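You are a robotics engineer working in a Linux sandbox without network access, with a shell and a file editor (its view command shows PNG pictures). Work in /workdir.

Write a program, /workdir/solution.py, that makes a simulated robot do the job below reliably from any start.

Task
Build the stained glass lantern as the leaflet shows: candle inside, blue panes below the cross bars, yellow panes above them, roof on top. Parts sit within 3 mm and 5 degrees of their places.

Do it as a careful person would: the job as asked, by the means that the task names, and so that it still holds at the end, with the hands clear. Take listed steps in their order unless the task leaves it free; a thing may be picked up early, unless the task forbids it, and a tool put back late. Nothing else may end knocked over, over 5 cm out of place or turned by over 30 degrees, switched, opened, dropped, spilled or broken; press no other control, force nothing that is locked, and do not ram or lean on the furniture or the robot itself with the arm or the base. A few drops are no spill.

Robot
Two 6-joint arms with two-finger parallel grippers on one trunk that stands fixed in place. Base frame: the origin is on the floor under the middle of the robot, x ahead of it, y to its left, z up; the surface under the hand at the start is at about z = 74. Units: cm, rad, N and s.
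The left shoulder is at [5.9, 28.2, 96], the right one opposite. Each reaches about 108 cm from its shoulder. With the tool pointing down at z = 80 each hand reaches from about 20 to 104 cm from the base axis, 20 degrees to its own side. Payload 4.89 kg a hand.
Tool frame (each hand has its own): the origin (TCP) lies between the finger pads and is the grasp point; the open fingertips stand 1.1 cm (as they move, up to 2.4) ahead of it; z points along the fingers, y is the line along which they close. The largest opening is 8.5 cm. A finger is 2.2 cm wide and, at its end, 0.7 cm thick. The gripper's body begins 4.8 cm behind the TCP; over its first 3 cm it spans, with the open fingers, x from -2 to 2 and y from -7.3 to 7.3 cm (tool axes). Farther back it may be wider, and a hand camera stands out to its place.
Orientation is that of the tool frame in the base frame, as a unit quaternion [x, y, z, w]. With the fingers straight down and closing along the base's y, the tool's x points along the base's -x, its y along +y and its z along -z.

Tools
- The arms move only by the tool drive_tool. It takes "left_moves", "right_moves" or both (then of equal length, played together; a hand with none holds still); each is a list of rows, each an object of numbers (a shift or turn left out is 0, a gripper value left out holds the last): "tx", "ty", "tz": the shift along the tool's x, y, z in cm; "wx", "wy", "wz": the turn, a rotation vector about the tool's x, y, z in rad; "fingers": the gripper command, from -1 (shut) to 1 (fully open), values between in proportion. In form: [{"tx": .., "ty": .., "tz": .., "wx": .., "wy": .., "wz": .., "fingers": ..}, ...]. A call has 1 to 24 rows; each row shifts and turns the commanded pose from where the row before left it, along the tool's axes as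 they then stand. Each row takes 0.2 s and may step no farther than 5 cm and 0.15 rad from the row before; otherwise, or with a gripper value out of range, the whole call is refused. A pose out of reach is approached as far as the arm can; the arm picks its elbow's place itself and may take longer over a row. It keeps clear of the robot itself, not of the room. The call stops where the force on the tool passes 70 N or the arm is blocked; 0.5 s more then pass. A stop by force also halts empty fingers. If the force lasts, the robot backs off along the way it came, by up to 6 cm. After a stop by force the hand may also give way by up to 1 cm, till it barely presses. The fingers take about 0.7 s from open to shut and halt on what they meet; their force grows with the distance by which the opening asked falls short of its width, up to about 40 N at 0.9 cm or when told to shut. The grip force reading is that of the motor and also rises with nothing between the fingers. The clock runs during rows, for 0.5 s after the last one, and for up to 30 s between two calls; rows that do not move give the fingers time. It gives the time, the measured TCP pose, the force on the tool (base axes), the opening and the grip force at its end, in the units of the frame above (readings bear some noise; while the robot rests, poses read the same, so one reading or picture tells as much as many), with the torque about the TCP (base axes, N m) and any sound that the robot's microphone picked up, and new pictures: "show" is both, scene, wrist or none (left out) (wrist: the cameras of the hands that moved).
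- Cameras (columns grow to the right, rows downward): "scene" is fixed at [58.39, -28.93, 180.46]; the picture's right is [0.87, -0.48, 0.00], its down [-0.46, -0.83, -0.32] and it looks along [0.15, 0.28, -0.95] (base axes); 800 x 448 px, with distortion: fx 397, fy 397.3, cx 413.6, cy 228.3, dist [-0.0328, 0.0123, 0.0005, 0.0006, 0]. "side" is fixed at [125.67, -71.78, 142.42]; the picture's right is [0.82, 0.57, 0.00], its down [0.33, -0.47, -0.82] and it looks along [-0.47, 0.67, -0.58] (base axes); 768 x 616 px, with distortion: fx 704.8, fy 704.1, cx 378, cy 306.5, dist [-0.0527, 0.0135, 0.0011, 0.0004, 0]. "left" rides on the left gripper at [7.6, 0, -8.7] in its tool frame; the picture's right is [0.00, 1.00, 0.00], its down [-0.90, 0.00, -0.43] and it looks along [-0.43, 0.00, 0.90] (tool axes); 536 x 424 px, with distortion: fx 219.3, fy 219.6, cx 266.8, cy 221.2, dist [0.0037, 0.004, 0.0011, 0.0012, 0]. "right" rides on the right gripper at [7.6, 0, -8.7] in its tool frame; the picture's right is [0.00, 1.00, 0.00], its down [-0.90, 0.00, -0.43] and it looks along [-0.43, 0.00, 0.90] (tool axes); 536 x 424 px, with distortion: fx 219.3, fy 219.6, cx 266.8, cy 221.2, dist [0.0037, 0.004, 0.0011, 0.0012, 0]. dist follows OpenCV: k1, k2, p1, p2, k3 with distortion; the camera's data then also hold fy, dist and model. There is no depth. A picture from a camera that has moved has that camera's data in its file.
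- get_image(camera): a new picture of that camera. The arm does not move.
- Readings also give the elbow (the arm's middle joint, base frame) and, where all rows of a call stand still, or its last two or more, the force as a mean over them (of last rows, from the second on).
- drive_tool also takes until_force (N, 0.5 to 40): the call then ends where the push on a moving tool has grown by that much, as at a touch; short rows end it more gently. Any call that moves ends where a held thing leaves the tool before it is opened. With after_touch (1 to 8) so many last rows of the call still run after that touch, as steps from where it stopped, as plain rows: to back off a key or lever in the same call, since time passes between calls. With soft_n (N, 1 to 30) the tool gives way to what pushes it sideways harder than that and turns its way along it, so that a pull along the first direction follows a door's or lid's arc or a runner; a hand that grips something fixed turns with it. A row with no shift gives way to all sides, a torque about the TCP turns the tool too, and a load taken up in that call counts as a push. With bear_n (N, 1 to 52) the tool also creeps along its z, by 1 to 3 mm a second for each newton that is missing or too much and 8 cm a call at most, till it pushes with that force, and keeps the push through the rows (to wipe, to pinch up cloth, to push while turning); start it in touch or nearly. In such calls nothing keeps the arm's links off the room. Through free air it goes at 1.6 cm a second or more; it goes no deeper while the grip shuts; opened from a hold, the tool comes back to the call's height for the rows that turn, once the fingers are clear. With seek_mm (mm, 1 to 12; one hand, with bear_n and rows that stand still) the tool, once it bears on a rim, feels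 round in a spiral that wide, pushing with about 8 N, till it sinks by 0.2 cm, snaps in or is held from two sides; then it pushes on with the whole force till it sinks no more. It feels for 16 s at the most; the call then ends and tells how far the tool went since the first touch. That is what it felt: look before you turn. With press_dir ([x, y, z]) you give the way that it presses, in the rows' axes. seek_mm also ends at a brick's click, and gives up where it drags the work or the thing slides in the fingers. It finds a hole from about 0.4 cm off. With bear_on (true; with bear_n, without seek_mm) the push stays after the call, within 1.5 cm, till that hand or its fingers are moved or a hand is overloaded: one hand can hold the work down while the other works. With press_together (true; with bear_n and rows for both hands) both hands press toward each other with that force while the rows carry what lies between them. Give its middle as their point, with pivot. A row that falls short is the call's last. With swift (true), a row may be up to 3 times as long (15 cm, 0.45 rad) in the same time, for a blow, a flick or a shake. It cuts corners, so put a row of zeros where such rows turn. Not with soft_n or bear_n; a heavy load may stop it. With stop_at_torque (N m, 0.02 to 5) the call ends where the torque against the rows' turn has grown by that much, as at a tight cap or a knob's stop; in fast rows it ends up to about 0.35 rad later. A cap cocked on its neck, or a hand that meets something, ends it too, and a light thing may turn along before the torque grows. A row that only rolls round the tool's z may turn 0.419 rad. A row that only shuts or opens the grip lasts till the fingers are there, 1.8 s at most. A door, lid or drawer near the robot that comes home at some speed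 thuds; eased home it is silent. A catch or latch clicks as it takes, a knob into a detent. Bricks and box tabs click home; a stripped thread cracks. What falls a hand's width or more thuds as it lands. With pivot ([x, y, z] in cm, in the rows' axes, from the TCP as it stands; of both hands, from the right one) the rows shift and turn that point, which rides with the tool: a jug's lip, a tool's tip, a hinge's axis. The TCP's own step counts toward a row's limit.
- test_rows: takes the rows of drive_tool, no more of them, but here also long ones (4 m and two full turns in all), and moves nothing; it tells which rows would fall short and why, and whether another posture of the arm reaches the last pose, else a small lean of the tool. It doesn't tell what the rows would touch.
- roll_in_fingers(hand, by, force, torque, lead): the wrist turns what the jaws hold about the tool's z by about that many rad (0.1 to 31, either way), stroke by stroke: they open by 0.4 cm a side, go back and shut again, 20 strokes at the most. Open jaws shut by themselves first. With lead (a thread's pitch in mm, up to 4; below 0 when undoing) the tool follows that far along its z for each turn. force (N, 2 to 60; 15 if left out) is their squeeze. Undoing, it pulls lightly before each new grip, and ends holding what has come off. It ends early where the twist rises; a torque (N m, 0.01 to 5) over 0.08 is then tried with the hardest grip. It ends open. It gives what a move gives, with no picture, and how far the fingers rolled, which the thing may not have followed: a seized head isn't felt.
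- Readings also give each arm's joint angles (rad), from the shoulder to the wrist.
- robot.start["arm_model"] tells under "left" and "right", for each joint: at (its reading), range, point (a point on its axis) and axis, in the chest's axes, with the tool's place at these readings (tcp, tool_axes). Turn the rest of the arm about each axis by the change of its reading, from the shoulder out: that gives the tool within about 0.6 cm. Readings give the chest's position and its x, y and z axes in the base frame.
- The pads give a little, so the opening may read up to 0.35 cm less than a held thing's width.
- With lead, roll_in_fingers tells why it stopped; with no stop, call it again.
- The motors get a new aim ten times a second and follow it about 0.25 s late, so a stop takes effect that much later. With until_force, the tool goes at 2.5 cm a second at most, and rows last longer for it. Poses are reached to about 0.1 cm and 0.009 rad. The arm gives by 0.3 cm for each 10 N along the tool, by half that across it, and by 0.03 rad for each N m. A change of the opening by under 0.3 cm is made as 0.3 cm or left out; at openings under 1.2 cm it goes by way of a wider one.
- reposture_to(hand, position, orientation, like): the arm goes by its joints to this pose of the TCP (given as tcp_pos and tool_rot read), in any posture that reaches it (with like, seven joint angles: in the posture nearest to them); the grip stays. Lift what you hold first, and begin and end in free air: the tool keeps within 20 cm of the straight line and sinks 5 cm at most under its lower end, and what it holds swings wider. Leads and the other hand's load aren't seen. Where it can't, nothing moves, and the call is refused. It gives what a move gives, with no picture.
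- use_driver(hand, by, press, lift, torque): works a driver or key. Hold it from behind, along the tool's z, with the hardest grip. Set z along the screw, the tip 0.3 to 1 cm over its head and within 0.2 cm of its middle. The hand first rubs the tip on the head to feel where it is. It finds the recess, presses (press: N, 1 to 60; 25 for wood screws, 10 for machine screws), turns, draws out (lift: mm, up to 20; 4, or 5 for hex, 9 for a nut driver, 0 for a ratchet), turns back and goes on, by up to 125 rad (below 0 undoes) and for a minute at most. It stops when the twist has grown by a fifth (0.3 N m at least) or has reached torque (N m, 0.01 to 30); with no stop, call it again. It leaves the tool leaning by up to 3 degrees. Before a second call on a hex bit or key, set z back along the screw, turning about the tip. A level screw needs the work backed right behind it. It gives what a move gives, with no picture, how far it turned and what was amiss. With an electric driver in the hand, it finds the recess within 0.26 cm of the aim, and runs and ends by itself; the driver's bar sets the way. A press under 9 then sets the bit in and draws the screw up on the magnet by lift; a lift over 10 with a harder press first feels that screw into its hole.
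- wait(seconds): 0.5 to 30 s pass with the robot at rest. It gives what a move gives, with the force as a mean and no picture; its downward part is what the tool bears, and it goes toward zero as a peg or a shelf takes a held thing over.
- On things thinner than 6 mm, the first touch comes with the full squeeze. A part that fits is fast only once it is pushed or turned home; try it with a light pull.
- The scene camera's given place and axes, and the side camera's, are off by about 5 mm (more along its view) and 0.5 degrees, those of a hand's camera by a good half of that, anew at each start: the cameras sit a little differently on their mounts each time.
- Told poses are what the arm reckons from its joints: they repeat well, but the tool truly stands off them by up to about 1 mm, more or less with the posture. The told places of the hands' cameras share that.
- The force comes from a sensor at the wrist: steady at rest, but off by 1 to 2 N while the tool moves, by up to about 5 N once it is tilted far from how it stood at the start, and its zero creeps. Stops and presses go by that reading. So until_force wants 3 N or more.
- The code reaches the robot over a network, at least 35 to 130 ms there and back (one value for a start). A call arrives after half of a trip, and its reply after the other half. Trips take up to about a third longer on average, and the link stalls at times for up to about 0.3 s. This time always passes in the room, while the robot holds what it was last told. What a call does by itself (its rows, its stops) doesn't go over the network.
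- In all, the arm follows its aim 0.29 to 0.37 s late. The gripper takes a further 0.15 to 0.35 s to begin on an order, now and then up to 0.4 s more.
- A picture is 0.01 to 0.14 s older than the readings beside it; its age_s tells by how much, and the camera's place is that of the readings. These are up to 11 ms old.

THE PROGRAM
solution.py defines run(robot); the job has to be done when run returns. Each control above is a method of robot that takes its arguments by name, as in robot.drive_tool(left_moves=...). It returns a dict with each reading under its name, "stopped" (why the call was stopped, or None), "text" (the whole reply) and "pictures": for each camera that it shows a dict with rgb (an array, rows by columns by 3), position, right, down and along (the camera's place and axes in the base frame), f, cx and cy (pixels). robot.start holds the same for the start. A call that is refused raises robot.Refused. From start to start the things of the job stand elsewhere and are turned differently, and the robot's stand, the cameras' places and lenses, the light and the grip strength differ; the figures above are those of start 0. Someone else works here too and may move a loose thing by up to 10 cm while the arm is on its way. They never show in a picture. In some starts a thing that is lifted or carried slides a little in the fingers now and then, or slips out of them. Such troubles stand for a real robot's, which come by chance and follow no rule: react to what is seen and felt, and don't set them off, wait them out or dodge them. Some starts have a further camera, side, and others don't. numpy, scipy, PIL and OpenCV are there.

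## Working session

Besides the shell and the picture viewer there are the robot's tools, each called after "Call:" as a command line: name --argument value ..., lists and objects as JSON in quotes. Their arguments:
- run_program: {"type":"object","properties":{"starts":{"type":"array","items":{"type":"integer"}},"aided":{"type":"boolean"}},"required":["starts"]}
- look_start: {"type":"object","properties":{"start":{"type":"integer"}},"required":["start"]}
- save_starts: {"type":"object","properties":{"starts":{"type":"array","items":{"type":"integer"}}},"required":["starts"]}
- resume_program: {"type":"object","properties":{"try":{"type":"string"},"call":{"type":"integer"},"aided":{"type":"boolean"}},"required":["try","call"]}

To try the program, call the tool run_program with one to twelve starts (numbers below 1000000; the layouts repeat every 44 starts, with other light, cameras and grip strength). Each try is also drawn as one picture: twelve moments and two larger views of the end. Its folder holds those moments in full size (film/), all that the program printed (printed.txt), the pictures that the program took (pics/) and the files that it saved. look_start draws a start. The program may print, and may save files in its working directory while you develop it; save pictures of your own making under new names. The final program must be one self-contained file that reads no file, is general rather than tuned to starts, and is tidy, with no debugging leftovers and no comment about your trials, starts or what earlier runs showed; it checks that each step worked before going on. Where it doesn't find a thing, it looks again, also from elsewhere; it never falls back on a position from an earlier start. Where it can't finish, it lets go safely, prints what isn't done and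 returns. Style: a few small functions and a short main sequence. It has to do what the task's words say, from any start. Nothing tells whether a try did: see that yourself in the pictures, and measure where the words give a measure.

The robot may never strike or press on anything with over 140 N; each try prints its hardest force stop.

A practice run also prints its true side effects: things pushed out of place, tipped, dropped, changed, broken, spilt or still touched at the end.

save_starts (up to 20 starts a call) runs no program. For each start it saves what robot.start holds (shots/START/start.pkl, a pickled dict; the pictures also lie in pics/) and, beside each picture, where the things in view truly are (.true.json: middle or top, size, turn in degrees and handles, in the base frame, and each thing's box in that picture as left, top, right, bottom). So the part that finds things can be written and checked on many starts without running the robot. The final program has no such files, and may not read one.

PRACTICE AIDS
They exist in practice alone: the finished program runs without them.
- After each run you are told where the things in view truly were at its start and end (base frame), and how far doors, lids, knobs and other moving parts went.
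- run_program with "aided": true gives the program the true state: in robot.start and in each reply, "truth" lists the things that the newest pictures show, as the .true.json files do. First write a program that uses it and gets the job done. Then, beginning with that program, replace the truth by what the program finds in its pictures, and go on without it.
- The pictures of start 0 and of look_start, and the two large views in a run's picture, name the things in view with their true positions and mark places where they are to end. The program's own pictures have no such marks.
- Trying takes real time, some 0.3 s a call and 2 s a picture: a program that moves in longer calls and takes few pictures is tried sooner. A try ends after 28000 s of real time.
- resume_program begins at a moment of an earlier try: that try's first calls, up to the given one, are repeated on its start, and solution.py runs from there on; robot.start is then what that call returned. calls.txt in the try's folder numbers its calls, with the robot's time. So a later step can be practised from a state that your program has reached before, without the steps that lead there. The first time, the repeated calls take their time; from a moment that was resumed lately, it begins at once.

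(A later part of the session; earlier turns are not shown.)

```bash
cd /workdir/dev; wc -l p*.py; cat p5_build.py
```

```text
   33 p0_head.py
  199 p1_shapes.py
  267 p2_vision.py
  239 p3_arm.py
  456 p4_task.py
  562 p5_build.py
 1756 total


# ---------------------------------------------------------------- taking, passing and setting down

def hover(part, grip):
    """How far above its grip the hand stands when the fingers are just over the part."""
    return part.top - Thing("hand", gripper(grip.width), part.T @ grip.T).bottom + 1.5


def present_grip(arm):
    return Grip(inv(arm.hold), arm.width, loosened(arm.width), 0, 0)


def takes(bench, arm, part):
    """The grips by which the arm can take the part as it lies, the best first."""
    def drawbacks(grip):
        T = part.T @ grip.T
        return grip.cost + 0.2 * abs(split(T)[5]) + 5 * abs(T[2, 1]) + 3 * sum(norm(T - tried) < 0.7 for tried in bench.failed)

    floor = bench.floor(*part.middle[:2])
    lowest, fallen = min(floor + 0.2, part.top - 0.4), part.T[2, 2] < 0.999 or part.bottom > floor + 0.1
    for grip in sorted(KINDS[part.name].grips, key=drawbacks):
        T = part.T @ grip.T
        if abs(T[2, 1]) < 0.7 and T[2, 2] < -0.55:
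            lack = max(0, *[lowest - arm.hand(T, opening).bottom for opening in (grip.width, grip.opening)])
            for lift, opening in list(product(lack + np.arange(0, 1.2, 0.25), (grip.opening, grip.width + 0.6)))[:1 + 9 * fallen]:
                if lift <= grip.give and (not fallen or arm.hand(backed(T, lift + 0.3), grip.width - 0.2).gap(part) < 0):
                    at = backed(T, lift)
                    varied = grip._replace(T=inv(part.T) @ at, opening=opening)
                    if arm.fits(at, opening, hover(part, varied), [part]) and arm.room(at, grip.width, [part]) > -0.2:
                        yield varied
                        break


def takeable(bench, part):
    return any(next(takes(bench, arm, part), None) for arm in (bench.right, bench.left))


def shut(arm, grip):
    """Shuts the fingers; opens them again unless they find the grip's width."""
    arm.grip(0)
    found = -min(0.35, grip.width / 2) < arm.opening - grip.width < 0.15
    if not found:
        arm.grip(grip.opening)
    return found


def grasp(bench, arm, part, wanted):
    """Shuts the fingers on the part by a wanted grip, after a look from right above it."""
    for _ in range(3):
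        grip = next(filter(wanted, takes(bench, arm, part)), None)
        if not grip:
            raise Setback(f"the {arm.side} hand cannot take the {part.name}")
        arm.travel(backed(part.T @ grip.T, hover(part, grip)), grip.opening)
        expected = part.T
        if not locate(bench, part, [arm.look()]) and not part.among(bench.missed, 0.3):
            bench.miss(part)
        if norm(part.T - expected) < 0.5 and arm.fits(part.T @ grip.T, grip.opening, 0, [part], 0):
            break
    goal = part.T @ grip.T
    arm.settle(backed(goal, hover(part, grip) - 0.7), np.zeros(3), (grip.opening - grip.width) / 8)
    if arm.lower([(backed(goal, 0.8), 0.5), (goal, 0.25)], 6) < 0.25 and shut(arm, grip):
        return grip
    bench.failed.append(goal)
    arm.move(backed(goal, hover(part, grip)), 1)
    raise Lost(f"the {arm.side} hand missed the {part.name}")


def take_hold(arm, part, grip):
    """The pads square the part up; along them it stays where it was."""
    hold = inv(grip.T)
    hold[[0, 2], 3] = (inv(arm.T) @ part.T)[[0, 2], 3]
    arm.held, arm.hold, arm.width = part, hold, arm.opening


def pick(bench, arm, part, wanted):
    grip = grasp(bench, arm, part, wanted)
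    bench.group(part).remove(part)
    take_hold(arm, part, grip)
    arm.rise(3.2 if KINDS[part.name].steady else 6.3)


def release(arm, rise):
    arm.held = None
    arm.grip(loosened(arm.width))
    arm.follow(between(arm.aim, raised(arm.aim, 1), 0.5) + between(raised(arm.aim, 1), raised(arm.aim, rise), 2))


def gauge(bench, arm, views, doubt):
    """Measures how the part sits between the fingers; gives its play there, or None if it is not to be seen."""
    part, pads, size = arm.held, arm.T @ pose((0, 0, tips(arm.width) - 0.9)), arm.held.shape.radius
    before = part.T  #D
    steps = 7 if KINDS[part.name].steady else 13
    slides = np.array(list(product(np.arange(-steps, steps + 1) * 0.16, repeat=3)))
    if part.shape is POST:  # pictures hardly tell how far a post has slid lengthwise
        slides = slides[abs(slides[:, :2] @ arm.hold[[0, 2], 2]) < 0.1]
    changes = pads @ pose(slides[:, [0, 1, 1]] * (1, 0, 1), slides[:, 2:] * (0, 1 / size, 0)) @ inv(pads)
    rating = Search(views, []).rate(part.shape, changes @ part.T, 1) * (1 - 0.1 * norm(slides, axis=1))
    play = Play([part], [0.06, 0.01, 0.06, 0.002, 0.04 / size, 0.002], pads)
    score = best_fit([part], changes[peaks(rating, slides, 8, 0.3)], play.spread, pads, [part], views, bench.things, doubt)
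    DBG.note("  gauge", part.name, "s %.2f" % score, (inv(pads) @ part.T @ inv(before) @ pads)[:3, 3], turn_of(inv(pads) @ part.T @ inv(before) @ pads)[1:2], arm.side, DBG.error(part))  #D
    DBG.shot("gauge " + part.name, views, [part], bench)  #D
    if score > BORNE_OUT / 2:
        arm.hold = inv(arm.T) @ part.T
        return play
    part.T = arm.T @ arm.hold


def drawn_back(T, distance=8):
    return T @ pose((0, 0, -distance))


def meeting(bench, part, left, right):
    """A pose in the air at which both hands can hold the part, by the left's and the right's grip, or None."""
    across, up = unit(right.T[:3, 2] - left.T[:3, 2]), -unit(right.T[:3, 2] + left.T[:3, 2])
    between_hands = np.eye(4)
    between_hands[:3, :3] = np.cross(across, up), across, up
    between_hands = between_hands @ pose(-(left.T + right.T)[:3, 3] / 2)
    for z, y, x, yaw in product((11, 16, 21, 26), (18, 12, 24, 6), (-5, -10, 0), (0, -0.35, 0.35)):
        T = flat(bench.trays[1].T[0, 3] + x, bench.foot.T[1, 3] + y, TABLE + z, yaw) @ between_hands
        if (all(arm.joints(drawn_back(T @ grip.T, back))[0] > 2 and arm.room(drawn_back(T @ grip.T, back), grip.opening, [arm.other, part]) > 1.6
                for back in (0, 8) for arm, grip in ((bench.right, right), (bench.left, left)))
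                and all(thing is part or Thing("load", part.shape, T).gap(thing) > 1.6 for thing in bench.things)):
            return T


def relay(bench, part, giver, given, wanted, count, solved):
    """So many hand-overs [(pose, grip)] that lead from this hand and grip to a wanted grip, or none."""
    taker, problem = giver.other, (giver, given.T.tobytes(), count)
    holding, opened = (giver.hand(given.T, opening) for opening in (given.width, max(given.opening, loosened(given.width))))

    def ways():
        for taken in sorted(KINDS[part.name].grips, key=lambda grip: grip.cost):
            if (abs(taken.T[:3, 2] @ given.T[:3, 2]) < 0.85 and (count > 1 or taken.T[2, 2] < -0.85)
                    and all(hand.gap(taker.hand(taken.T, opening)) > 0.35 for hand, opening in ((holding, taken.opening), (opened, taken.width)))):
                onward = relay(bench, part, taker, taken, wanted, count - 1, solved) if count > 1 else []
                if onward or (count == 1 and wanted(taken)):
                    place = meeting(bench, part, *(given, taken)[::1 if taker is bench.right else -1])
                    if place is not None:
                        yield [(place, taken), *onward]

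    if problem not in solved:
        solved[problem] = next(ways(), [])
    return solved[problem]


def hand_over(bench, giver, place, grip):
    taker, part = giver.other, giver.held
    if giver.room(place @ inv(giver.hold), loaded=True) < 1.5:
        bench.park(taker)
    giver.travel(place @ inv(giver.hold))
    lookouts = [drawn_back(part.T @ grip.T) @ pose(turn=(0, 0, roll)) for roll in (1, -1, 0.6, -0.6, 0)]
    taker.travel(max(lookouts, key=lambda T: min(1.6, taker.room(T, OPEN))), OPEN)
    gauge(bench, giver, [giver.look(), taker.look()], 0.09)
    goal = part.T @ grip.T
    if giver.hand().gap(taker.hand(goal, grip.opening)) < 0.15:
        raise Setback(f"the {part.name} has slid in the {giver.side} hand")
    taker.travel(drawn_back(goal), grip.opening)
    DBG.note(" hand over", part.name, "to", taker.side, "at", part.middle, DBG.error(part))  #D
    taker.move(drawn_back(goal, 5), 1)
    if not (taker.drive(between(taker.aim, goal, 0.4), until_force=6) and shut(taker, grip)):
        taker.move(drawn_back(goal), 1)
        raise Setback(f"the {taker.side} hand could not take the {part.name} over")
    take_hold(taker, part, grip)
    giver.held = None
    giver.grip(loosened(giver.width))
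    giver.move(drawn_back(giver.aim), 1)
    taker.check_hold()


def set_down(arm, spot):
    part, goal = arm.held, spot @ inv(arm.hold)
    arm.travel(raised(goal, 2))
    for _ in range(3):
        if arm.lower([(raised(goal, -0.4), 0.2)]) < 0.7:
            break
    part.T = spot
    release(arm, hover(part, present_grip(arm)))


def touching(arm, T, part):
    """The tool pose at which the hand, going down from this one, first meets the part."""
    way = between(T, raised(T, -9), 0.04)
    return next((T for T in way if arm.hand(T).gap(part) < 0), way[-1])


def drag_out(bench, part):
    """Slides a part that no hand can take onto open ground, by pressing on it with the shut fingers."""
    def shifted(x, y, z=0.0):
        return Thing(part.name, part.shape, flat(x, y, z) @ part.T)

    def clearance(step):
        return min(map(shifted(*step, 0.25).gap, bench.things))

    bench.things.remove(part)
    least, arms = min(0, clearance((0, 0))) - 0.1, (bench.right, bench.left)
    for arm in arms:
        bench.park(arm)
        arm.narrow(0)
    for length, heading in product((2, 4, 6, 8, 11, 14), ALL_ROUND):
        way = np.arange(length + 2.0)[:, None] * (np.cos(heading), np.sin(heading))
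        if all(clearance(step) > least for step in way) and all(takeable(bench, shifted(*step)) for step in way[-2:]):
            for lean, arm, yaw in product((0, 0.3, 0.6), arms, sorted(np.arange(-5, 6) * 0.3, key=abs)):
                top = touching(arm, arm.reaching(np.r_[part.middle[:2], part.top + 1], lean) @ pointing(z=tips(0), yaw=yaw), part)
                if all(arm.fits(flat(*step) @ top, 0, 3) for step in way):
                    DBG.note(" nudge", part.name, part.middle, arm.side, way[-1])  #D
                    with bench.imagining([part]):
                        arm.travel(raised(top, 2))
                    arm.lower([(raised(top, -0.6), 0.15)])
                    arm.drive([flat(*step, -0.15) @ arm.aim for step in way], until_force=15)
                    return arm.move(raised(arm.aim, 3), 1)


def spots(bench, part, rest):
    """Free places to put the part down on, tilted as the pose `rest` is, the handiest first."""
    resting, size = Thing(part.name, part.shape, rest), abs(rest[:3, :3]) @ part.shape.half
    room, near = Shape(box(*size[:2] + 1.2, 0.3, 2 * size[2])), (bench.foot.middle + bench.trays[1].middle) / 2
    for point in sorted(bench.area(1.5, 9, 14, 14), key=lambda p: norm(p - part.middle) / 2 + norm(p - near)):
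        for yaw in np.arange(8) * np.pi / 4:
            probe = Thing(part.name, room, flat(*point, yaw))
            if all(thing is part or probe.gap(thing, 0.1) > 0.05 for thing in bench.things):
                yield Thing(part.name, part.shape, probe.T @ flat(*-resting.middle[:2], -resting.bottom) @ rest)


def restage(bench, parts, taker, wanted, planned=(), rest=np.eye(4)):
    """Puts one of the parts where the taker can get it by a wanted grip, even beside the planned things; tells whether it could."""
    for part, arm in product(parts, (bench.right, bench.left)):
        bench.park(arm.other)
        grips = list(takes(bench, arm, part))

        def serves(grip, spot):
            return arm.fits(spot.T @ grip.T, grip.opening, 5, [part], 0.1)

        with bench.imagining(list(planned)):
            spot = next((spot for spot in islice(spots(bench, part, rest), 1500 * bool(grips))
                         if any(serves(grip, spot) for grip in grips) and any(map(wanted, takes(bench, taker, spot)))), None)
        if spot:
            DBG.note(" restage", part.name, part.middle, "by", arm.side, "to", spot.T[:3, 3], turn_of(spot.T)[2:])  #D
            pick(bench, arm, part, lambda grip: serves(grip, spot))
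            set_down(arm, spot.T)
            bench.park(bench.left)
            return True
    return False


def put_away(bench, arm):
    """Stands what the hand holds on a free spot."""
    part, grip = arm.held, present_grip(arm)
    bench.park(arm.other)
    for spot in islice(spots(bench, part, np.eye(4)), 1500):
        if arm.fits(raised(spot.T @ grip.T, 0.6), grip.opening, 5) and any(takes(bench, bench.right, spot)):
            return set_down(arm, spot.T)
    raise Setback(f"there is no room to put the {part.name} down")


# ---------------------------------------------------------------- bringing the foot within reach

def slide(start, end):
    """Upright poses a centimetre apart."""
    return [T @ DOWN for T in between(start @ DOWN, end @ DOWN, 1, 0.08)]


def foot_path(bench):
    """A way between the trays to the nearest place where the right hand can reach all round the lantern."""
    foot = bench.foot.T

    def clearance(T):
        return min(Thing("foot", PLATE, T).gap(tray) for tray in bench.trays)

    def length(a, b):
        return norm((b - a)[..., :2, 3], axis=-1) + 6 * norm((b - a)[..., :2, 0], axis=-1)

    poses = around(foot, foot[:, 3], np.arange(-24, 24.1, 1), np.arange(-6, 7) * 0.13)
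    sites = poses[(norm(poses[:, :2, 3] - bench.right.base[:2], axis=1) < REACH - 1.5) & (poses[:, 0, 3] > bench.trays[0].T[0, 3] - 8)]
    least = min(0.4, clearance(foot) - 0.15)
    for site in islice((T for T in sites[np.argsort(length(foot, sites))] if clearance(T) > 0.8), 3):
        for via in poses[np.argsort(length(foot, poses) + length(poses, site) + 0.01 * length(foot, poses))][:4000]:
            if clearance(via) > least and all(clearance(T) > least for T in slide(foot, via) + slide(via, site)):
                return slide(foot, via) + slide(via, site)
    raise Setback("there is no way to bring the foot within reach")


def clear_way(bench, path):
    """Moves the parts that lie in the foot's way or could not be taken beside the finished lantern."""
    planned = [Thing("site", PLATE, T) for T in path] + [Thing("site", TOWER, path[-1])]
    for part in [part for name, kind in KINDS.items() if kind.steady for part in bench.loose(name)]:
        with bench.imagining(planned):
            hemmed_in = part.gap(planned[-1], 7) < 7 and not takeable(bench, part)
        if (hemmed_in and takeable(bench, part)) or (len(path) > 1 and min(map(part.gap, planned)) < 0.6):
            restage(bench, [part], bench.right, lambda grip: grip.cost < 1.5, planned)


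def fetch_foot(bench):
    """Slides the foot nearer if the right arm could not build on it where it stands."""
    for _ in range(4):
        if norm(bench.foot.T[:2, 3] - bench.right.base[:2]) < REACH:
            return clear_way(bench, [bench.foot.T])
        path = foot_path(bench)
        clear_way(bench, path)
        for share, arm in product((1, 0.6, 0.3), (bench.right, bench.left)):
            way = path[:1 + int(share * len(path))]

            def reaches(grip):
                return all(arm.fits(T @ grip.T, grip.opening, 5, [*bench.lantern, arm.other]) for T in way[::-3])

            bench.park(arm.other)
            if any(map(reaches, takes(bench, arm, bench.foot))):
                grasp(bench, arm, bench.foot, reaches)
                DBG.note(" drag", bench.foot.middle, "to", way[-1][:3, 3], "turn", turn_of(way[-1] @ inv(bench.foot.T))[2:], arm.side, len(way))  #D
                hold, arm.width = inv(bench.foot.T) @ arm.aim, arm.opening
                arm.drive([T @ hold for T in way], until_force=25)
                shift(bench.lantern, arm.T @ inv(hold) @ inv(bench.foot.T))
                shift(bench.lantern, flat(*bench.foot.T[:2, 3], TABLE, turn_of(bench.foot.T)[2]) @ inv(bench.foot.T))
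                release(arm, 5)
                break
        bench.park(bench.left)
        foot_views(bench)
    raise Setback("the foot cannot be brought within reach")


# ---------------------------------------------------------------- fitting the parts

def landing(bench, seat, grip, errors=(0,), gaps=(0.08,)):
    """The part's pose on the foot, at a turn that lets the right hand lower it there by this grip, or None."""
    targets = [seat.T @ flat(yaw=yaw) for yaw in np.arange(0, 6.28, KINDS[seat.name].turn or np.pi / 6)]
    for least, target in product(gaps, sorted(targets, key=lambda T: abs(split(bench.foot.T @ T @ grip.T)[5]))):
        if grip.T[2, 2] < -0.85 and all(
                bench.right.fits(bench.foot.T @ target @ grip.T @ pose((error, 0, 0)), opening, seat.entry - seat.T[2, 3] + 1.5,
                                 [bench.left, *bench.loose(seat.name)], least)
                for error, opening in product(errors, (grip.width, loosened(grip.width)))):
            return target


def watch(bench, point, stations):
    """Brings the left camera to see the point about along the right hand's closing line, clear of that hand's stations."""
    left, right = bench.left, bench.right
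    line, options = np.arctan2(*right.T[1::-1, 1]), []
    for bearing, rise, distance, roll in product(np.arange(0.6, 2.7, 0.2), (0.55, 0.75, 1.0), (20, 24, 29), (0, np.pi)):
        T = flat(*point, bearing + np.pi) @ pose(turn=(0, rise - QUARTER, 0)) @ DOWN @ pose(turn=(0, 0, np.pi - roll))
        T = T @ pose((0, 0, -distance), (0, 0.2, 0)) @ pose(-CAMERA)
        aside = np.arcsin(abs(np.sin(bearing - line)))
        options.append((aside + rise + distance / 20 + 0.3 * abs(bearing - 1.9) + 0.1 * roll, len(options), T))
    with bench.imagining([right.hand(T, OPEN / 2) for T in stations]):
        goal = next((T for _, _, T in sorted(options) if left.room(T, OPEN) > 1.9), None)
    if goal is None:
        raise Setback("the left camera finds no place to watch from")
    left.travel(goal, OPEN)


def check_lantern(bench):
    """A picture from the right camera, by which the lantern's place is set right unless the roof hides it."""
    view = bench.right.look()
    if bench.right.held.name != "roof" and not locate(bench, bench.foot, [view], 0.6):
        bench.miss(bench.foot)
    return view


def side_view(bench):
    """A picture from the left camera, with the camera's pose set right by the lantern in it."""
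    view = bench.left.look()
    changes = [view.T @ pose((x, y, 0)) @ inv(view.T) for x, y in ((0.25, 0), (-0.25, 0), (0, 0.25), (0, -0.25))]
    score = best_fit([view], changes, MOUNT * 0.6, None, bench.frame, [view], bench.things)
    DBG.note("  side s %.2f" % score, (inv(view.told @ view.arm.mount) @ view.T)[:3, 3])  #D
    return view if score > BORNE_OUT else bench.miss(bench.foot)


def measure(bench, doubt):
    """Measures the lantern and the part in the right hand against each other, from both cameras."""
    arm, part = bench.right, bench.right.held
    views = [check_lantern(bench), side_view(bench)]
    in_hand = gauge(bench, arm, views, doubt)
    if not in_hand:
        raise Setback(f"the {part.name} is not to be seen in the hand")
    fit([*bench.frame, part], views, [Play(bench.lantern, 0.1 * LEVEL, flat(*bench.foot.middle)), in_hand,
                                      Play(views[:1], MOUNT / 10), Play(views[1:], MOUNT / 3)], bench.things, (1.5, 1.5))
    DBG.note("  measure", part.name, DBG.error(part), DBG.error(bench.foot))  #D
    DBG.shot("measure " + part.name, views, [*bench.frame, part], bench)  #D
    arm.hold = inv(arm.T) @ part.T


def line_up(bench, seat, tool, height, facing, doubt):
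    """Holds the part this high over its seat, turned for the left camera to see, and measures it there."""
    arm, twist, depth = bench.right, split(tool(0))[5], seat.entry - seat.T[2, 3]
    turns = np.linspace(np.clip(twist, *facing) - twist, 0, 4)
    turns *= all(arm.room(tool(height, turn=turn), without=[bench.left]) > 0.5 for turn in turns)
    stations = [tool(height, turn=turn) for turn in turns] + [tool(h) for h in (0, depth / 2, depth + 6)]
    if arm.room(stations[0]) < arm.room(stations[0], without=[bench.left]):
        bench.park(bench.left)
    arm.travel(stations[0])
    watch(bench, carry(bench.foot.T, np.array([*seat.T[:2, 3] / 2, max(5, seat.entry - 2) + sag(seat)])), stations)
    measure(bench, doubt)
    if abs(turns[0]) > 0.3:
        arm.move(tool(height), 1)
        check_lantern(bench)


def sag(seat):
    """How much lower than it seems the part for a seat may hang in the fingers."""
    return 1.5 if seat.name == "post" else 0


def feel_down(arm, goal, depth):
    """Lowers the part into a seat this deep, with growing force; gives how far short of the goal it stops."""
    for force in (4, 8, 16):
        height = min(depth, arm.T[2, 3] - goal[2, 3])
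        legs = [(raised(goal, h), step) for h, step in ((depth - 0.7, 0.15), (0.5, 0.5), (-0.9, 0.15)) if h < height]
        short = arm.lower(legs, force) - 0.9
        DBG.note("  lowered", arm.held.name, "left %.2f of %.2f" % (short, depth), sys._getframe(1).f_locals["nudge"], force, arm.force)  #D
        if short < 0.2 or (force > 4 and short > depth - 0.3):
            break
    return short


def insert(bench, seat):
    """Lowers the part in the right hand into its seat, feeling for the way in, and lets go."""
    arm, part, depth = bench.right, bench.right.held, seat.entry - seat.T[2, 3]
    over, target = depth + sag(seat) + 0.5, landing(bench, seat, present_grip(arm), gaps=(0.08, -0.15))
    if target is None:
        raise Setback(f"the {part.name} cannot be fitted as it is held")

    def tool(height, nudge=(0, 0), turn=0):
        return bench.foot.T @ target @ flat(z=height, yaw=turn) @ inv(arm.hold) @ pose((*nudge, 0))

    for facing, doubt, nudges in TRIES:
        line_up(bench, seat, tool, over + 1, facing, doubt)
        for nudge in nudges:
            arm.settle(tool(over, nudge), arm.hold[:3, 3], 0.06)
            if feel_down(arm, tool(0, nudge), depth) < min(1.3, 0.55 * depth) + 0.45 * sag(seat):
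                part.T = bench.foot.T @ target
                bench.lantern.append(part)
                return release(arm, hover(part, present_grip(arm)))
            arm.move(tool(over + 0.4, nudge), 0.8)
    raise Setback(f"the {part.name} does not go in")


def press_home(bench):
    """Presses on the part just fitted with the fingertips, which tells whether it stands at its height."""
    arm, part = bench.right, bench.lantern[-1]
    arm.narrow(max(0, arm.width - 1.4))
    top = touching(arm, arm.aim, part)
    for force in (4, 10, 20):
        short = arm.lower([(raised(top, -0.9), 0.15)], force) - 0.9
        DBG.note("  pressed", part.name, "left %.2f" % short, force, arm.force, DBG.error(part))  #D
        if short < 0.15:
            break
    arm.move(raised(arm.aim, 1.5), 0.8)
    DBG.shot("seated " + part.name, [bench.left.look()], [part], bench)  #D
    DBG.note("  seated", part.name, DBG.error(part))  #D
    arm.move(raised(arm.aim, max(thing.top for thing in bench.lantern) - part.top + 1.5), 2)
    if abs(short) > 0.6:
        bench.lantern.remove(part)
        bench.miss(part)


def fetch(bench, seat):
    """Gets a part for the seat into the right hand, by a grip that can fit it: directly, or by way of the left hand."""
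    def wanted(grip):
        return landing(bench, seat, grip, (-0.3, 0.3) if KINDS[seat.name].turn else (0,)) is not None

    parts = sorted(bench.loose(seat.name), key=lambda part: norm(part.middle - bench.right.base))
    parts = [part for part in parts if part in bench.held or part.gap(Thing("site", TOWER, bench.foot.T)) < 0.3] or parts
    if not parts:
        raise Lost(f"no {seat.name} is to be seen")
    for _ in range(4):
        for part in parts * (not bench.held):
            if any(map(wanted, takes(bench, bench.right, part))):
                DBG.note("install", part.name, part.middle, "to", seat.T[:3, 3])  #D
                return pick(bench, bench.right, part, wanted)
        if bench.held or not KINDS[seat.name].steady or not restage(bench, parts, bench.right, wanted):
            if pass_on(bench, parts, wanted):
                return
            bring_near(bench, parts, wanted)
    raise Setback(f"the {seat.name} cannot be brought within reach")


def pass_on(bench, parts, wanted):
    """Passes one of the parts from hand to hand until the right hand has it by a wanted grip; tells whether it could."""
    solved = {}
    for (count, arm), part, _ in product(((1, bench.left), (2, bench.right), (3, bench.left)), parts, range(2)):
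        def leads_on(grip):
            return relay(bench, part, arm, grip, wanted, count, solved)

        if not bench.held:
            bench.park(arm.other)
            if any(map(leads_on, takes(bench, arm, part))):
                DBG.note("install", part.name, part.middle, "by", arm.side, count)  #D
                pick(bench, arm, part, leads_on)
        steps = leads_on(present_grip(arm)) if arm.held is part else []
        for giver, (place, grip) in zip((arm, arm.other, arm), steps):
            hand_over(bench, giver, place, grip)
        if steps:
            return True
        if bench.is_alone(part) and not KINDS[part.name].steady:
            part.T = part.T @ pose(2 * part.shape.middle, (np.pi, 0, 0))  # posts and panes are alike at both ends
    return False


def bring_near(bench, parts, wanted):
    """Lays a fallen part down where the left hand can pass it on; drags it if no hand can lift it."""
    solved = {}
    for part in list(filter(bench.is_alone, parts))[:not bench.held]:
        def leads_on(grip):
            return any(relay(bench, part, bench.left, grip, wanted, count, solved) for count in (1, 3))

        if restage(bench, [part], bench.left, leads_on, rest=part.T):
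            return
        drag_out(bench, part)
    raise Lost(f"no hand can bring a {parts[0].name}")


def install(bench, seat):
    for arm in (bench.left, bench.right):
        if arm.held and KINDS[arm.held.name].steady and inv(arm.hold)[2, 2] < -0.6:
            put_away(bench, arm)
    seated = Thing(seat.name, KINDS[seat.name].shape, bench.foot.T @ seat.T)
    bench.lantern += [part for part in bench.loose(seat.name) if part not in bench.held and part.among([seated], 0.3)]
    if seated.among(bench.lantern):
        return
    if not bench.left.held:
        bench.park(bench.left)
    if len(bench.lantern) == 1:
        fetch_foot(bench)
    fetch(bench, seat)
    insert(bench, seat)
    press_home(bench)


def persist(bench, step, *details):
    """Tries a step several times; when something is lost or trouble recurs, the table is surveyed first."""
    for attempt in range(8):
        try:
            if not bench.sure:
                survey(bench)
            return step(bench, *details)
        except (Setback, bench.left.robot.Refused) as setback:
            DBG.note("SETBACK", setback)  #D
            print(f"Setback: {setback}.")
            bench.sure, trouble = bench.sure and not isinstance(setback, Lost) and attempt % 2 == 0, setback
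    raise Setback(trouble)


def clear_hands(bench):
    """Puts down what is held and takes both hands away from the work."""
    for arm in (bench.left, bench.right)[:2 * len(bench.racks)]:
        with suppress(Setback):
            if arm.held:
                put_away(bench, arm)
            bench.park(arm)


def run(robot):
    bench = Bench(robot)
    try:
        persist(bench, fetch_foot)
        for step in LEAFLET:
            for seat in sorted(step, key=lambda seat: -norm((bench.foot.T @ seat.T)[:3, 3] - bench.left.base)):
                persist(bench, install, seat)
        print("The lantern is built.")
    except Setback as trouble:
        undone = [seat.name for step in LEAFLET for seat in step][max(0, len(bench.lantern) - 1):]
        print(f"Stopped: {trouble}. Not fitted: {', '.join(undone)}.")
    clear_hands(bench)
```

```bash
cd /workdir/dev; cat p0_head.py p3_arm.py; sed -n 1,120p p4_task.py
```

```text
"""Builds the stained glass lantern.

Every part has a small solid model. The models are found in the hand cameras' pictures, and the
same models serve to plan grips and free paths. The right hand does the assembly; the left hand
brings what lies out of its reach and watches each fit from the side. Units: cm, rad, N.
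"""
from collections import namedtuple
from contextlib import contextmanager, suppress
from functools import cached_property, lru_cache
from itertools import chain, islice, product, takewhile

import cv2
import numpy as np
from numpy.linalg import inv, norm
from scipy.ndimage import map_coordinates
from scipy.sparse.csgraph import dijkstra
from scipy.spatial.transform import Rotation

TABLE = 74.0
QUARTER = np.pi / 2
RANDOM = np.random.default_rng(0)
GREY, DARK, WHITE, BRASS, COPPER, BLUE, YELLOW, PLY, STEEL = range(9)
BLUER = {GREY: 1, DARK: 1, WHITE: 1, BRASS: -1, COPPER: -1, BLUE: 1, YELLOW: -1, PLY: 1}  # than the wood around


class Setback(Exception):
    """A step did not work out; it may be tried again."""


class Lost(Setback):
    """Something is not where it was; the table has to be looked over anew."""


# ---------------------------------------------------------------- moving

DOWN = np.diag([-1.0, 1, -1, 1])
CAMERA = np.array([7.6, 0, -8.7])
OPEN = 8.5
MARGIN = 1.3  # kept round a travelling hand
SLIDE = 0.9  # kept round its load in addition, as that may slide in the fingers


def pointing(x=0, y=0, z=0, yaw=0, lean=0):
    """A tool pose that points down and leans about its closing line."""
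    return flat(x, y, z, yaw) @ DOWN @ pose(turn=(0, lean, 0))


def raised(T, height):
    return flat(z=height) @ T


def backed(T, height):
    """The tool pose so much higher, by the steepest way that keeps a thing between the open fingers."""
    return pose(height * ((0, 0, 1) - T[2, 1] * T[:3, 1]) / (1 - T[2, 1] ** 2)) @ T


def split(T):
    """A tool pose as place, swing away from straight down, and twist about the upright."""
    swing = unit(np.cross((0, 0, -1), T[:3, 2])) * np.arccos(np.clip(-T[2, 2], -1, 1))
    upright = pose(turn=-swing) @ T @ DOWN
    return np.r_[T[:3, 3], swing[:2], np.arctan2(upright[1, 0], upright[0, 0])]


def joined(rows):
    """The tool poses that split into these rows."""
    poses = flat(*rows[:, :3].T, rows[:, 5]) @ DOWN
    poses[:, :3, :3] = Rotation.from_rotvec(rows[:, [3, 4, 4]] * (1, 1, 0)).as_matrix() @ poses[:, :3, :3]
    return list(poses)


def loosened(width):
    """The opening that lets go of a thing so wide."""
    return max(1.3, width + 1)


def between(start, end, step, turn=0.13):
    """Evenly spaced tool poses after start, up to end."""
    a, b = split(start), split(end)
    count = int(max(norm((b - a)[:3]) / step, norm((b - a)[3:]) / turn)) + 1
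    return joined(a + (b - a) * np.arange(1, count + 1)[:, None] / count)


def shortest_way(first, last, others, passable):
    """The poses that lead from first[0] to last[0] by passable legs, or none; legs within first and within last are free."""
    nodes, end = [*first, *last, *others], len(first)
    places = np.array([split(T) for T in nodes]) * (1, 1, 1.3, 12, 12, 6)
    cost, sure = norm(places[:, None] - places, axis=2) + 5, np.zeros((len(nodes),) * 2, bool)
    sure[:end, :end] = sure[end:end + len(last), end:end + len(last)] = True
    for _ in range(2500):
        following, way = dijkstra(cost, indices=end, return_predecessors=True)[1], [0]
        while following[way[-1]] >= 0:
            way.append(following[way[-1]])
        for i, j in zip(way, way[1:]):
            if not sure[i, j] and not passable(nodes[i], nodes[j]):
                cost[i, j] = cost[j, i] = 0
                break
            sure[i, j] = sure[j, i] = True
        else:
            return [nodes[i] for i in way[1:]]
    return []


class Arm:
    def __init__(self, robot, side, things):
        self.robot, self.side, self.things = robot, side, things
        model = robot.start["arm_model"][side]
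        self.base = np.add(robot.start["chest position"], model["point"][0])
        self.offset = 13.3 if side == "right" else -13.3
        self.other = self.held = self.hold = None
        self.mount, self.calibrated, self.wood = np.eye(4), False, None
        self.read(robot.start)
        self.aim = self.T

    def read(self, reply):
        self.T = pose(reply[self.side + "_tcp_pos"], Rotation.from_quat(reply[self.side + "_tool_rot"]).as_rotvec())
        self.opening, self.force = reply[self.side + "_width"], np.array(reply[self.side + "_wrist_force"])
        if self.held:
            self.held.T = self.T @ self.hold

    def hand(self, T=None, opening=None):
        opening = self.opening if opening is None else opening
        return Thing("hand", gripper(round(min(max(opening, 0), OPEN), 1)), self.T if T is None else T)

    def look(self):
        picture = self.robot.get_image(camera=self.side)["pictures"][self.side]
        view = View(picture, self, [self.hand(), self.other.hand()])
        DBG.view(view, picture)  #D
        return view

    def reaching(self, point, lean):
        """The turn about a point that leans a tool there away from the arm's base."""
        return pose(point, lean * np.cross(unit((point - self.base) * (1, 1, 0)), (0, 0, 1)))

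    def joints(self, T):
        """The reach left over at this tool pose (below 0: none), and the places of the wrist's joints."""
        wrist = T[:3, 3] - 24.2 * T[:3, 2]
        x, y, _ = wrist - self.base
        heading = np.arctan2(y, x) - np.arcsin(self.offset / max(np.hypot(x, y), 14))
        across = np.array([-np.sin(heading), np.cos(heading), 0])
        link = np.cross(T[:3, 2], across)
        elbow_side = wrist - 10 * unit(link)
        forearm = elbow_side - self.offset * across
        awkward = norm(link) < 0.4 or T[:3, 0] @ unit(link) > 0.95 or abs(split(T)[5]) > 2.6
        return -1 if awkward else 81.3 - norm(forearm - self.base), np.array([wrist, elbow_side, forearm])

    def room(self, T, opening=None, without=(), loaded=False):
        """The clearance of the arm at this tool pose, counted up to 2 cm; below 0 if out of reach."""
        spare, joints = self.joints(T)
        if spare < 0:
            return -9
        hand = self.hand(T, opening)
        movers = [(hand, 0)] + ([(Thing("load", self.held.shape, T @ self.hold), SLIDE)] if loaded and self.held else [])
        least = min(2, joints[:, 2].min() - TABLE - 8, *[mover.bottom - TABLE - slack for mover, slack in movers])
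        if self.other not in without:
            other = self.other.hand()
            least = min(least, hand.gap(other, 4.5) - 2.5, movers[-1][0].gap(other),
                        norm(joints[:, None] - self.other.joints(self.other.T)[1], axis=2).min() - 14)
        for thing in self.things:
            if thing is not self.held and thing not in without and least > -0.5:
                least = min(least, *[mover.gap(thing, 2 + slack) - slack for mover, slack in movers])
                if thing.shape.half[2] > 4:
                    least = min(least, thing.shape.distance(carry(inv(thing.T), joints)).min() - 6.5)
        return least

    def fits(self, T, opening, rise, without=(), least=0.08):
        """Whether the hand can come down to this pose from `rise` above it."""
        heights = np.r_[0, np.linspace(rise, 0, int(rise / 2.5) + 1, endpoint=False)]
        return (T[2, 2] < -0.55 and self.joints(backed(T, rise))[0] > 10 * least
                and all(self.room(backed(T, h), opening, without) > least + 0.02 * h for h in heights))

    def drive(self, poses, **options):
        """Leads the tool through the poses; tells whether it got to the last one without a stop."""
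        for first in range(0, len(poses), 24):
            line = [self.aim, *poses[first:first + 24]]
            steps = [inv(a) @ b for a, b in zip(line, line[1:])]
            rows = [dict(zip(("tx", "ty", "tz", "wx", "wy", "wz"), map(float, (*s[:3, 3], *turn_of(s))))) for s in steps]
            reply = self.robot.drive_tool(**{self.side + "_moves": rows}, **options)
            self.read(reply)
            self.aim = line[-1]
            DBG.drive(self, reply, options)  #D
            if reply["stopped"] or "out of reach" in reply["text"]:
                self.aim = self.T
                return False
        return True

    def move(self, goal, step=4.8):
        self.follow(between(self.aim, goal, step))

    def rise(self, height):
        """Goes straight up by this much, or as far as there is room."""
        least = min(0.3, self.room(self.aim)) - 0.2
        self.follow(list(takewhile(lambda T: self.room(T) > least, between(self.aim, raised(self.aim, height), 0.81))) or [self.aim])

    def follow(self, poses):
        self.drive(poses)
        self.check_hold()
        if norm(self.T[:3, 3] - poses[-1][:3, 3]) > 1:
            raise Setback(f"the {self.side} hand was stopped on its way")

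    def check_hold(self):
        if self.held and self.opening < self.width - min(0.5, 0.6 * self.width):
            part, self.held = self.held, None
            self.things.remove(part)
            raise Lost(f"the {part.name} slipped out of the {self.side} hand")

    def lower(self, legs, force=4):
        """Goes down along (pose, step) legs until something is touched; gives the height left to go."""
        poses = [self.aim]
        for goal, step in legs:
            poses += between(poses[-1], goal, step)
        aimed = poses[-1]
        if not self.drive(poses[1:], until_force=force):
            self.aim = backed(aimed, self.T[2, 3] - aimed[2, 3])
        self.check_hold()
        return self.T[2, 3] - aimed[2, 3]

    def settle(self, goal, point, within):
        """Comes down on the pose so that a point of the tool frame stands as exactly as the arm allows."""
        for _ in range(4):
            self.aim = self.T
            self.follow(between(self.aim, raised(goal, 0.4), 1.5) + between(raised(goal, 0.4), goal, 0.25))
            miss = carry(self.T, point) - carry(goal, point)
            if norm(miss[:2]) < within:
                break
        DBG.note("   settle miss", miss, _)  #D

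    def grip(self, opening):
        self.read(self.robot.drive_tool(**{self.side + "_moves": [{"fingers": 2 * opening / OPEN - 1}]}))
        DBG.note("   grip", self.side, opening, "->", self.opening, "F", self.force)  #D

    def narrow(self, opening):
        """Shuts the empty fingers this far; opens them again if they meet something."""
        before = self.opening
        self.grip(opening)
        if self.opening > opening + 0.3:
            self.grip(before)
            raise Setback(f"something is between the {self.side} fingers")

    def travel(self, goal, opening=None):
        """Goes to the pose by a free way; an empty hand then has the opening asked for."""
        change = 0 if self.held or opening is None else opening - self.opening
        if change < -0.3:
            self.narrow(opening)
        for T in self.route(goal):
            self.move(T, 3.5 if self.held else 4.8)
        if change > 0.3:
            self.grip(opening)

    def route(self, goal):
        """The corners of a short free way, picked from poses straight above both ends and scattered between them."""
        ends = [(T, min(MARGIN, self.room(T, loaded=True)) - 0.2) for T in (self.aim, goal)]

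        def free(T):
            wanted = min(MARGIN, *[least + 0.12 * norm((T - end)[:3, 3]) for end, least in ends])
            return self.room(T, loaded=True) > max(wanted, -0.4)

        def passable(a, b):
            poses = between(a, b, 1.3, 0.12)
            return all(map(free, poses[3::4] + poses[1::4] + poses[::2]))

        if passable(self.aim, goal):
            return [goal]
        first, last = ([end, *takewhile(lambda T: self.room(T, loaded=True) > least, between(end, raised(end, 24), 2))] for end, least in ends)
        for _ in range(4):
            a, b = (RANDOM.choice([split(T) for T in column[:7]], 240) for column in (first, last))
            scatter = RANDOM.normal((-3, 0, 1, 0, 0, 0), (8, 8, 5, 0.1, 0.1, 0.3), (240, 6)) * RANDOM.choice((0.4, 1), (240, 1))
            scattered = a + (b - a) * RANDOM.uniform(-0.3, 1.3, (240, 1)).clip(0, 1) + scatter
            way = shortest_way(first, last, filter(free, joined(scattered)), passable)
            DBG.note("   route", self.side, _, len(way))  #D
            if way:
                return way
        raise Setback(f"the {self.side} hand finds no free way")
# ---------------------------------------------------------------- what each part needs

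Grip = namedtuple("Grip", "T width opening give cost")
Kind = namedtuple("Kind", "shape colour turn grips steady")
Seat = namedtuple("Seat", "name T entry")


def grips(width, slack, height, yaws, leans, shift=0, give=0.5, cost=0):
    """Grips with the pads' middle at a height on the part; `give` is how far they may stay off the floor."""
    return [Grip(flat(yaw=yaw) @ pointing(shift, 0, height, 0, lean) @ pose((0, 0, 0.9 - tips(width))), width,
                 min(OPEN, width + 2 * slack), give, cost + 2 * abs(lean))
            for yaw, lean in product(yaws, np.radians(leans))]


def turned(some, middle, turn):
    """The grips, turned about a point of the part."""
    return [grip._replace(T=pose(middle, turn) @ pose(np.negative(middle)) @ grip.T) for grip in some]


def round_grips(width, slack, heights):
    """Grips on a round part: from its top, from its side and from its bottom."""
    return (grips(width, slack, heights[0], ALL_ROUND, LEANS + (-45, 45)) + grips(width, slack, heights[1], ALL_ROUND[::2], ON_SIDE)
            + grips(width, slack, heights[2], ALL_ROUND[::2], (-135, 135, 180)))


ALL_ROUND, FOUR_WAYS = np.arange(24) * np.pi / 12, np.arange(4) * QUARTER
ACROSS, ENDWISE = FOUR_WAYS[::2], FOUR_WAYS[1::2]
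LEANS, ON_SIDE = (0, -12, 12, -24, 24), (-90, 90)
PANE_GRIPS = (grips(0.3, 0.75, 4.3, ACROSS, LEANS[:3]) + grips(0.3, 0.75, 4.9, ACROSS, LEANS + (-7, 7), cost=0.1)
              + grips(0.3, 0.75, 4.3, ACROSS, (0,), -0.4, cost=0.2) + grips(0.3, 0.75, 4.9, ACROSS, (0,), -0.5, cost=0.3)
              + grips(0.3, 0.75, 3.3, ACROSS, (-30, -35, -40, -45, -55, -90), -3.0)
              + [grip for height in (2.7, 1.6, 3.8) for grip in grips(6.9, 0.45, height, ENDWISE, (-90, 90, -120, 120, -145, 145), give=1.3, cost=1)]
              + turned(grips(5.4, 0.6, 2.7, ENDWISE, (-90, 90, -60, 60, -120, 120), give=1.3, cost=1), (0, 0, 2.7), (0, QUARTER, 0)))
POST_GRIPS = grips(1.4, 0.9, 11.8, FOUR_WAYS, (0,))
POST_GRIPS += [grip for height, leans in product((7.5, 5.5, 3.5, 9.5, 11.5, 1.5, 13.5), (ON_SIDE, (-65, 65, -115, 115)))
               for grip in grips(1.4, 0.65, height, FOUR_WAYS, leans, give=1.0, cost=abs(height - 7) / 4 + len(leans))]
BAR_GRIPS = [grip for slack, shift in product((0.6, 0.3), (0, -0.7, 0.7, -1.8, 1.8))
             for grip in grips(0.9, slack, 1.0, ACROSS, LEANS[:3], shift, cost=abs(shift) + 1.2 - 2 * slack)]
BAR_GRIPS += [grip for slack, shift in product((0.6, 0.3), (0, -0.5, 0.5, -0.9, 0.9))
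              for grip in grips(6.9, slack, 1.0, ENDWISE, LEANS[:3], shift, cost=4 + abs(shift) - 2 * slack)]
BAR_GRIPS += [grip for roll, (width, yaws, shift) in product(
                  (0, -QUARTER, QUARTER), ((1.0, ACROSS, -2.2), (1.0, ACROSS, 2.2), (1.0, ACROSS, 0), (6.9, ENDWISE, 0)))
              for grip in turned(grips(width, 0.5, 1.0, yaws, LEANS + (-36, 36), shift, give=0.7, cost=5), (0, 0, 0.5), (roll, 0, 0))]
KINDS = {
    "foot": Kind(FOOT, DARK, QUARTER, [
        grip._replace(T=flat(yaw=side) @ flat(y=3.17) @ grip.T) for side in FOUR_WAYS for yaw in ACROSS for lean in (0, -18, 18, -32, 32)
        for grip in grips(2.85, 0.68, 3.62 + abs(lean) / 70, [yaw], [lean], shift=-0.5 * np.sign(lean))], True),
    "sleeve": Kind(SLEEVE, BRASS, 0, round_grips(4.0, 0.9, (2.15, 0.6, 0.65)), True),
    "candle": Kind(CANDLE, WHITE, 0, round_grips(3.4, 0.7, (4.05, 1.3, 1.0)), True),
    "post": Kind(POST, STEEL, QUARTER, POST_GRIPS, False),
    "blue pane": Kind(PANES[BLUE], BLUE, np.pi, PANE_GRIPS, False),
    "yellow pane": Kind(PANES[YELLOW], YELLOW, np.pi, PANE_GRIPS, False),
    "cross bar": Kind(BAR, GREY, np.pi, BAR_GRIPS, True),
    "roof": Kind(ROOF, COPPER, QUARTER, grips(2.2, 1.0, 5.5, ALL_ROUND, LEANS + (-40, 40)), True),
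}
LEAFLET = ([Seat("sleeve", flat(z=2.6), 3.2)], [Seat("candle", flat(z=3.0), 5.4)],
           [Seat("post", flat(x, y, 0.8), 3.2) for x, y in CORNERS],
           *[[Seat(name, flat(x, y, z, yaw), 15.8) for x, y, yaw in SIDES]
             for name, z in (("blue pane", 3.2), ("cross bar", 8.6), ("yellow pane", 9.6))],
           [Seat("roof", flat(z=14.8), 15.8)])
LEVEL = np.array([1, 1, 0, 0, 0, 0.1])
MOUNT = np.array([0.25, 0.25, 0.35, 0.005, 0.005, 0.005])
SEEN, BORNE_OUT = 0.15, 0.3
REACH = 82.5
TRIES = (((-0.3, 0.5), 0.09, [(0, 0), (0.2, 0), (-0.2, 0)]),  # how the hand is turned to be measured, the doubt in slides, nudges
         ((0.4, 0.6), 0.04, [(0, 0), (0, 0.2), (0, -0.2), (0.45, 0), (-0.45, 0)]),
         ((-0.4, -0.2), 0, [(0, 0), (0.2, 0.2), (-0.2, -0.2), (0.2, -0.2), (-0.2, 0.2), (0.45, 0), (-0.45, 0)]))


class Bench:
    """The table as the cameras have shown it, and the two arms that work on it."""

    def __init__(self, robot):
        self.things, self.racks, self.lantern, self.known, self.missed, self.failed = [], [], [], [], [], []
        self.surveys, self.sure = 0, False
        self.left, self.right = Arm(robot, "left", self.things), Arm(robot, "right", self.things)
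        self.left.other, self.right.other = self.right, self.left

    @property
    def foot(self):
        return self.lantern[0]

    @property
    def frame(self):
        return [thing for thing in self.lantern if thing.name in ("foot", "post")]

    @property
    def trays(self):
        return [rack[0] for rack in self.racks]

    @property
    def held(self):
        return [arm.held for arm in (self.left, self.right) if arm.held]

    def group(self, thing):
        """The thing and all that moves with it."""
        return next((group for group in (self.lantern, *self.racks) if thing in group), [thing])

    def is_alone(self, thing):
        return thing.name in KINDS and thing not in self.held and not any(thing in group for group in (self.lantern, *self.racks))

    def lacking(self, name):
        return sum(seat.name == name for step in LEAFLET for seat in step) - sum(thing.name == name for thing in self.things)

    def miss(self, thing):
        self.missed.append(thing.copy())
        for trusted in (self.known, *self.racks):
            trusted[:] = [other for other in trusted if other is not thing]
        raise Lost(f"the {thing.name} is not where it was")

    def add(self, name, T, shape=None):
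        self.things.append(Thing(name, shape or KINDS[name].shape, T))
        return self.things[-1]

    def loose(self, name):
        return [thing for thing in self.things if thing.name == name and thing not in self.lantern]

    def floor(self, x, y):
        points = np.stack(np.broadcast_arrays(x, y, TABLE), -1)
        return TABLE + FLOOR * np.any([(abs(carry(inv(t.T), points)[..., :2]) < (10.3, 14)).all(-1) for t in self.trays], axis=0)
```

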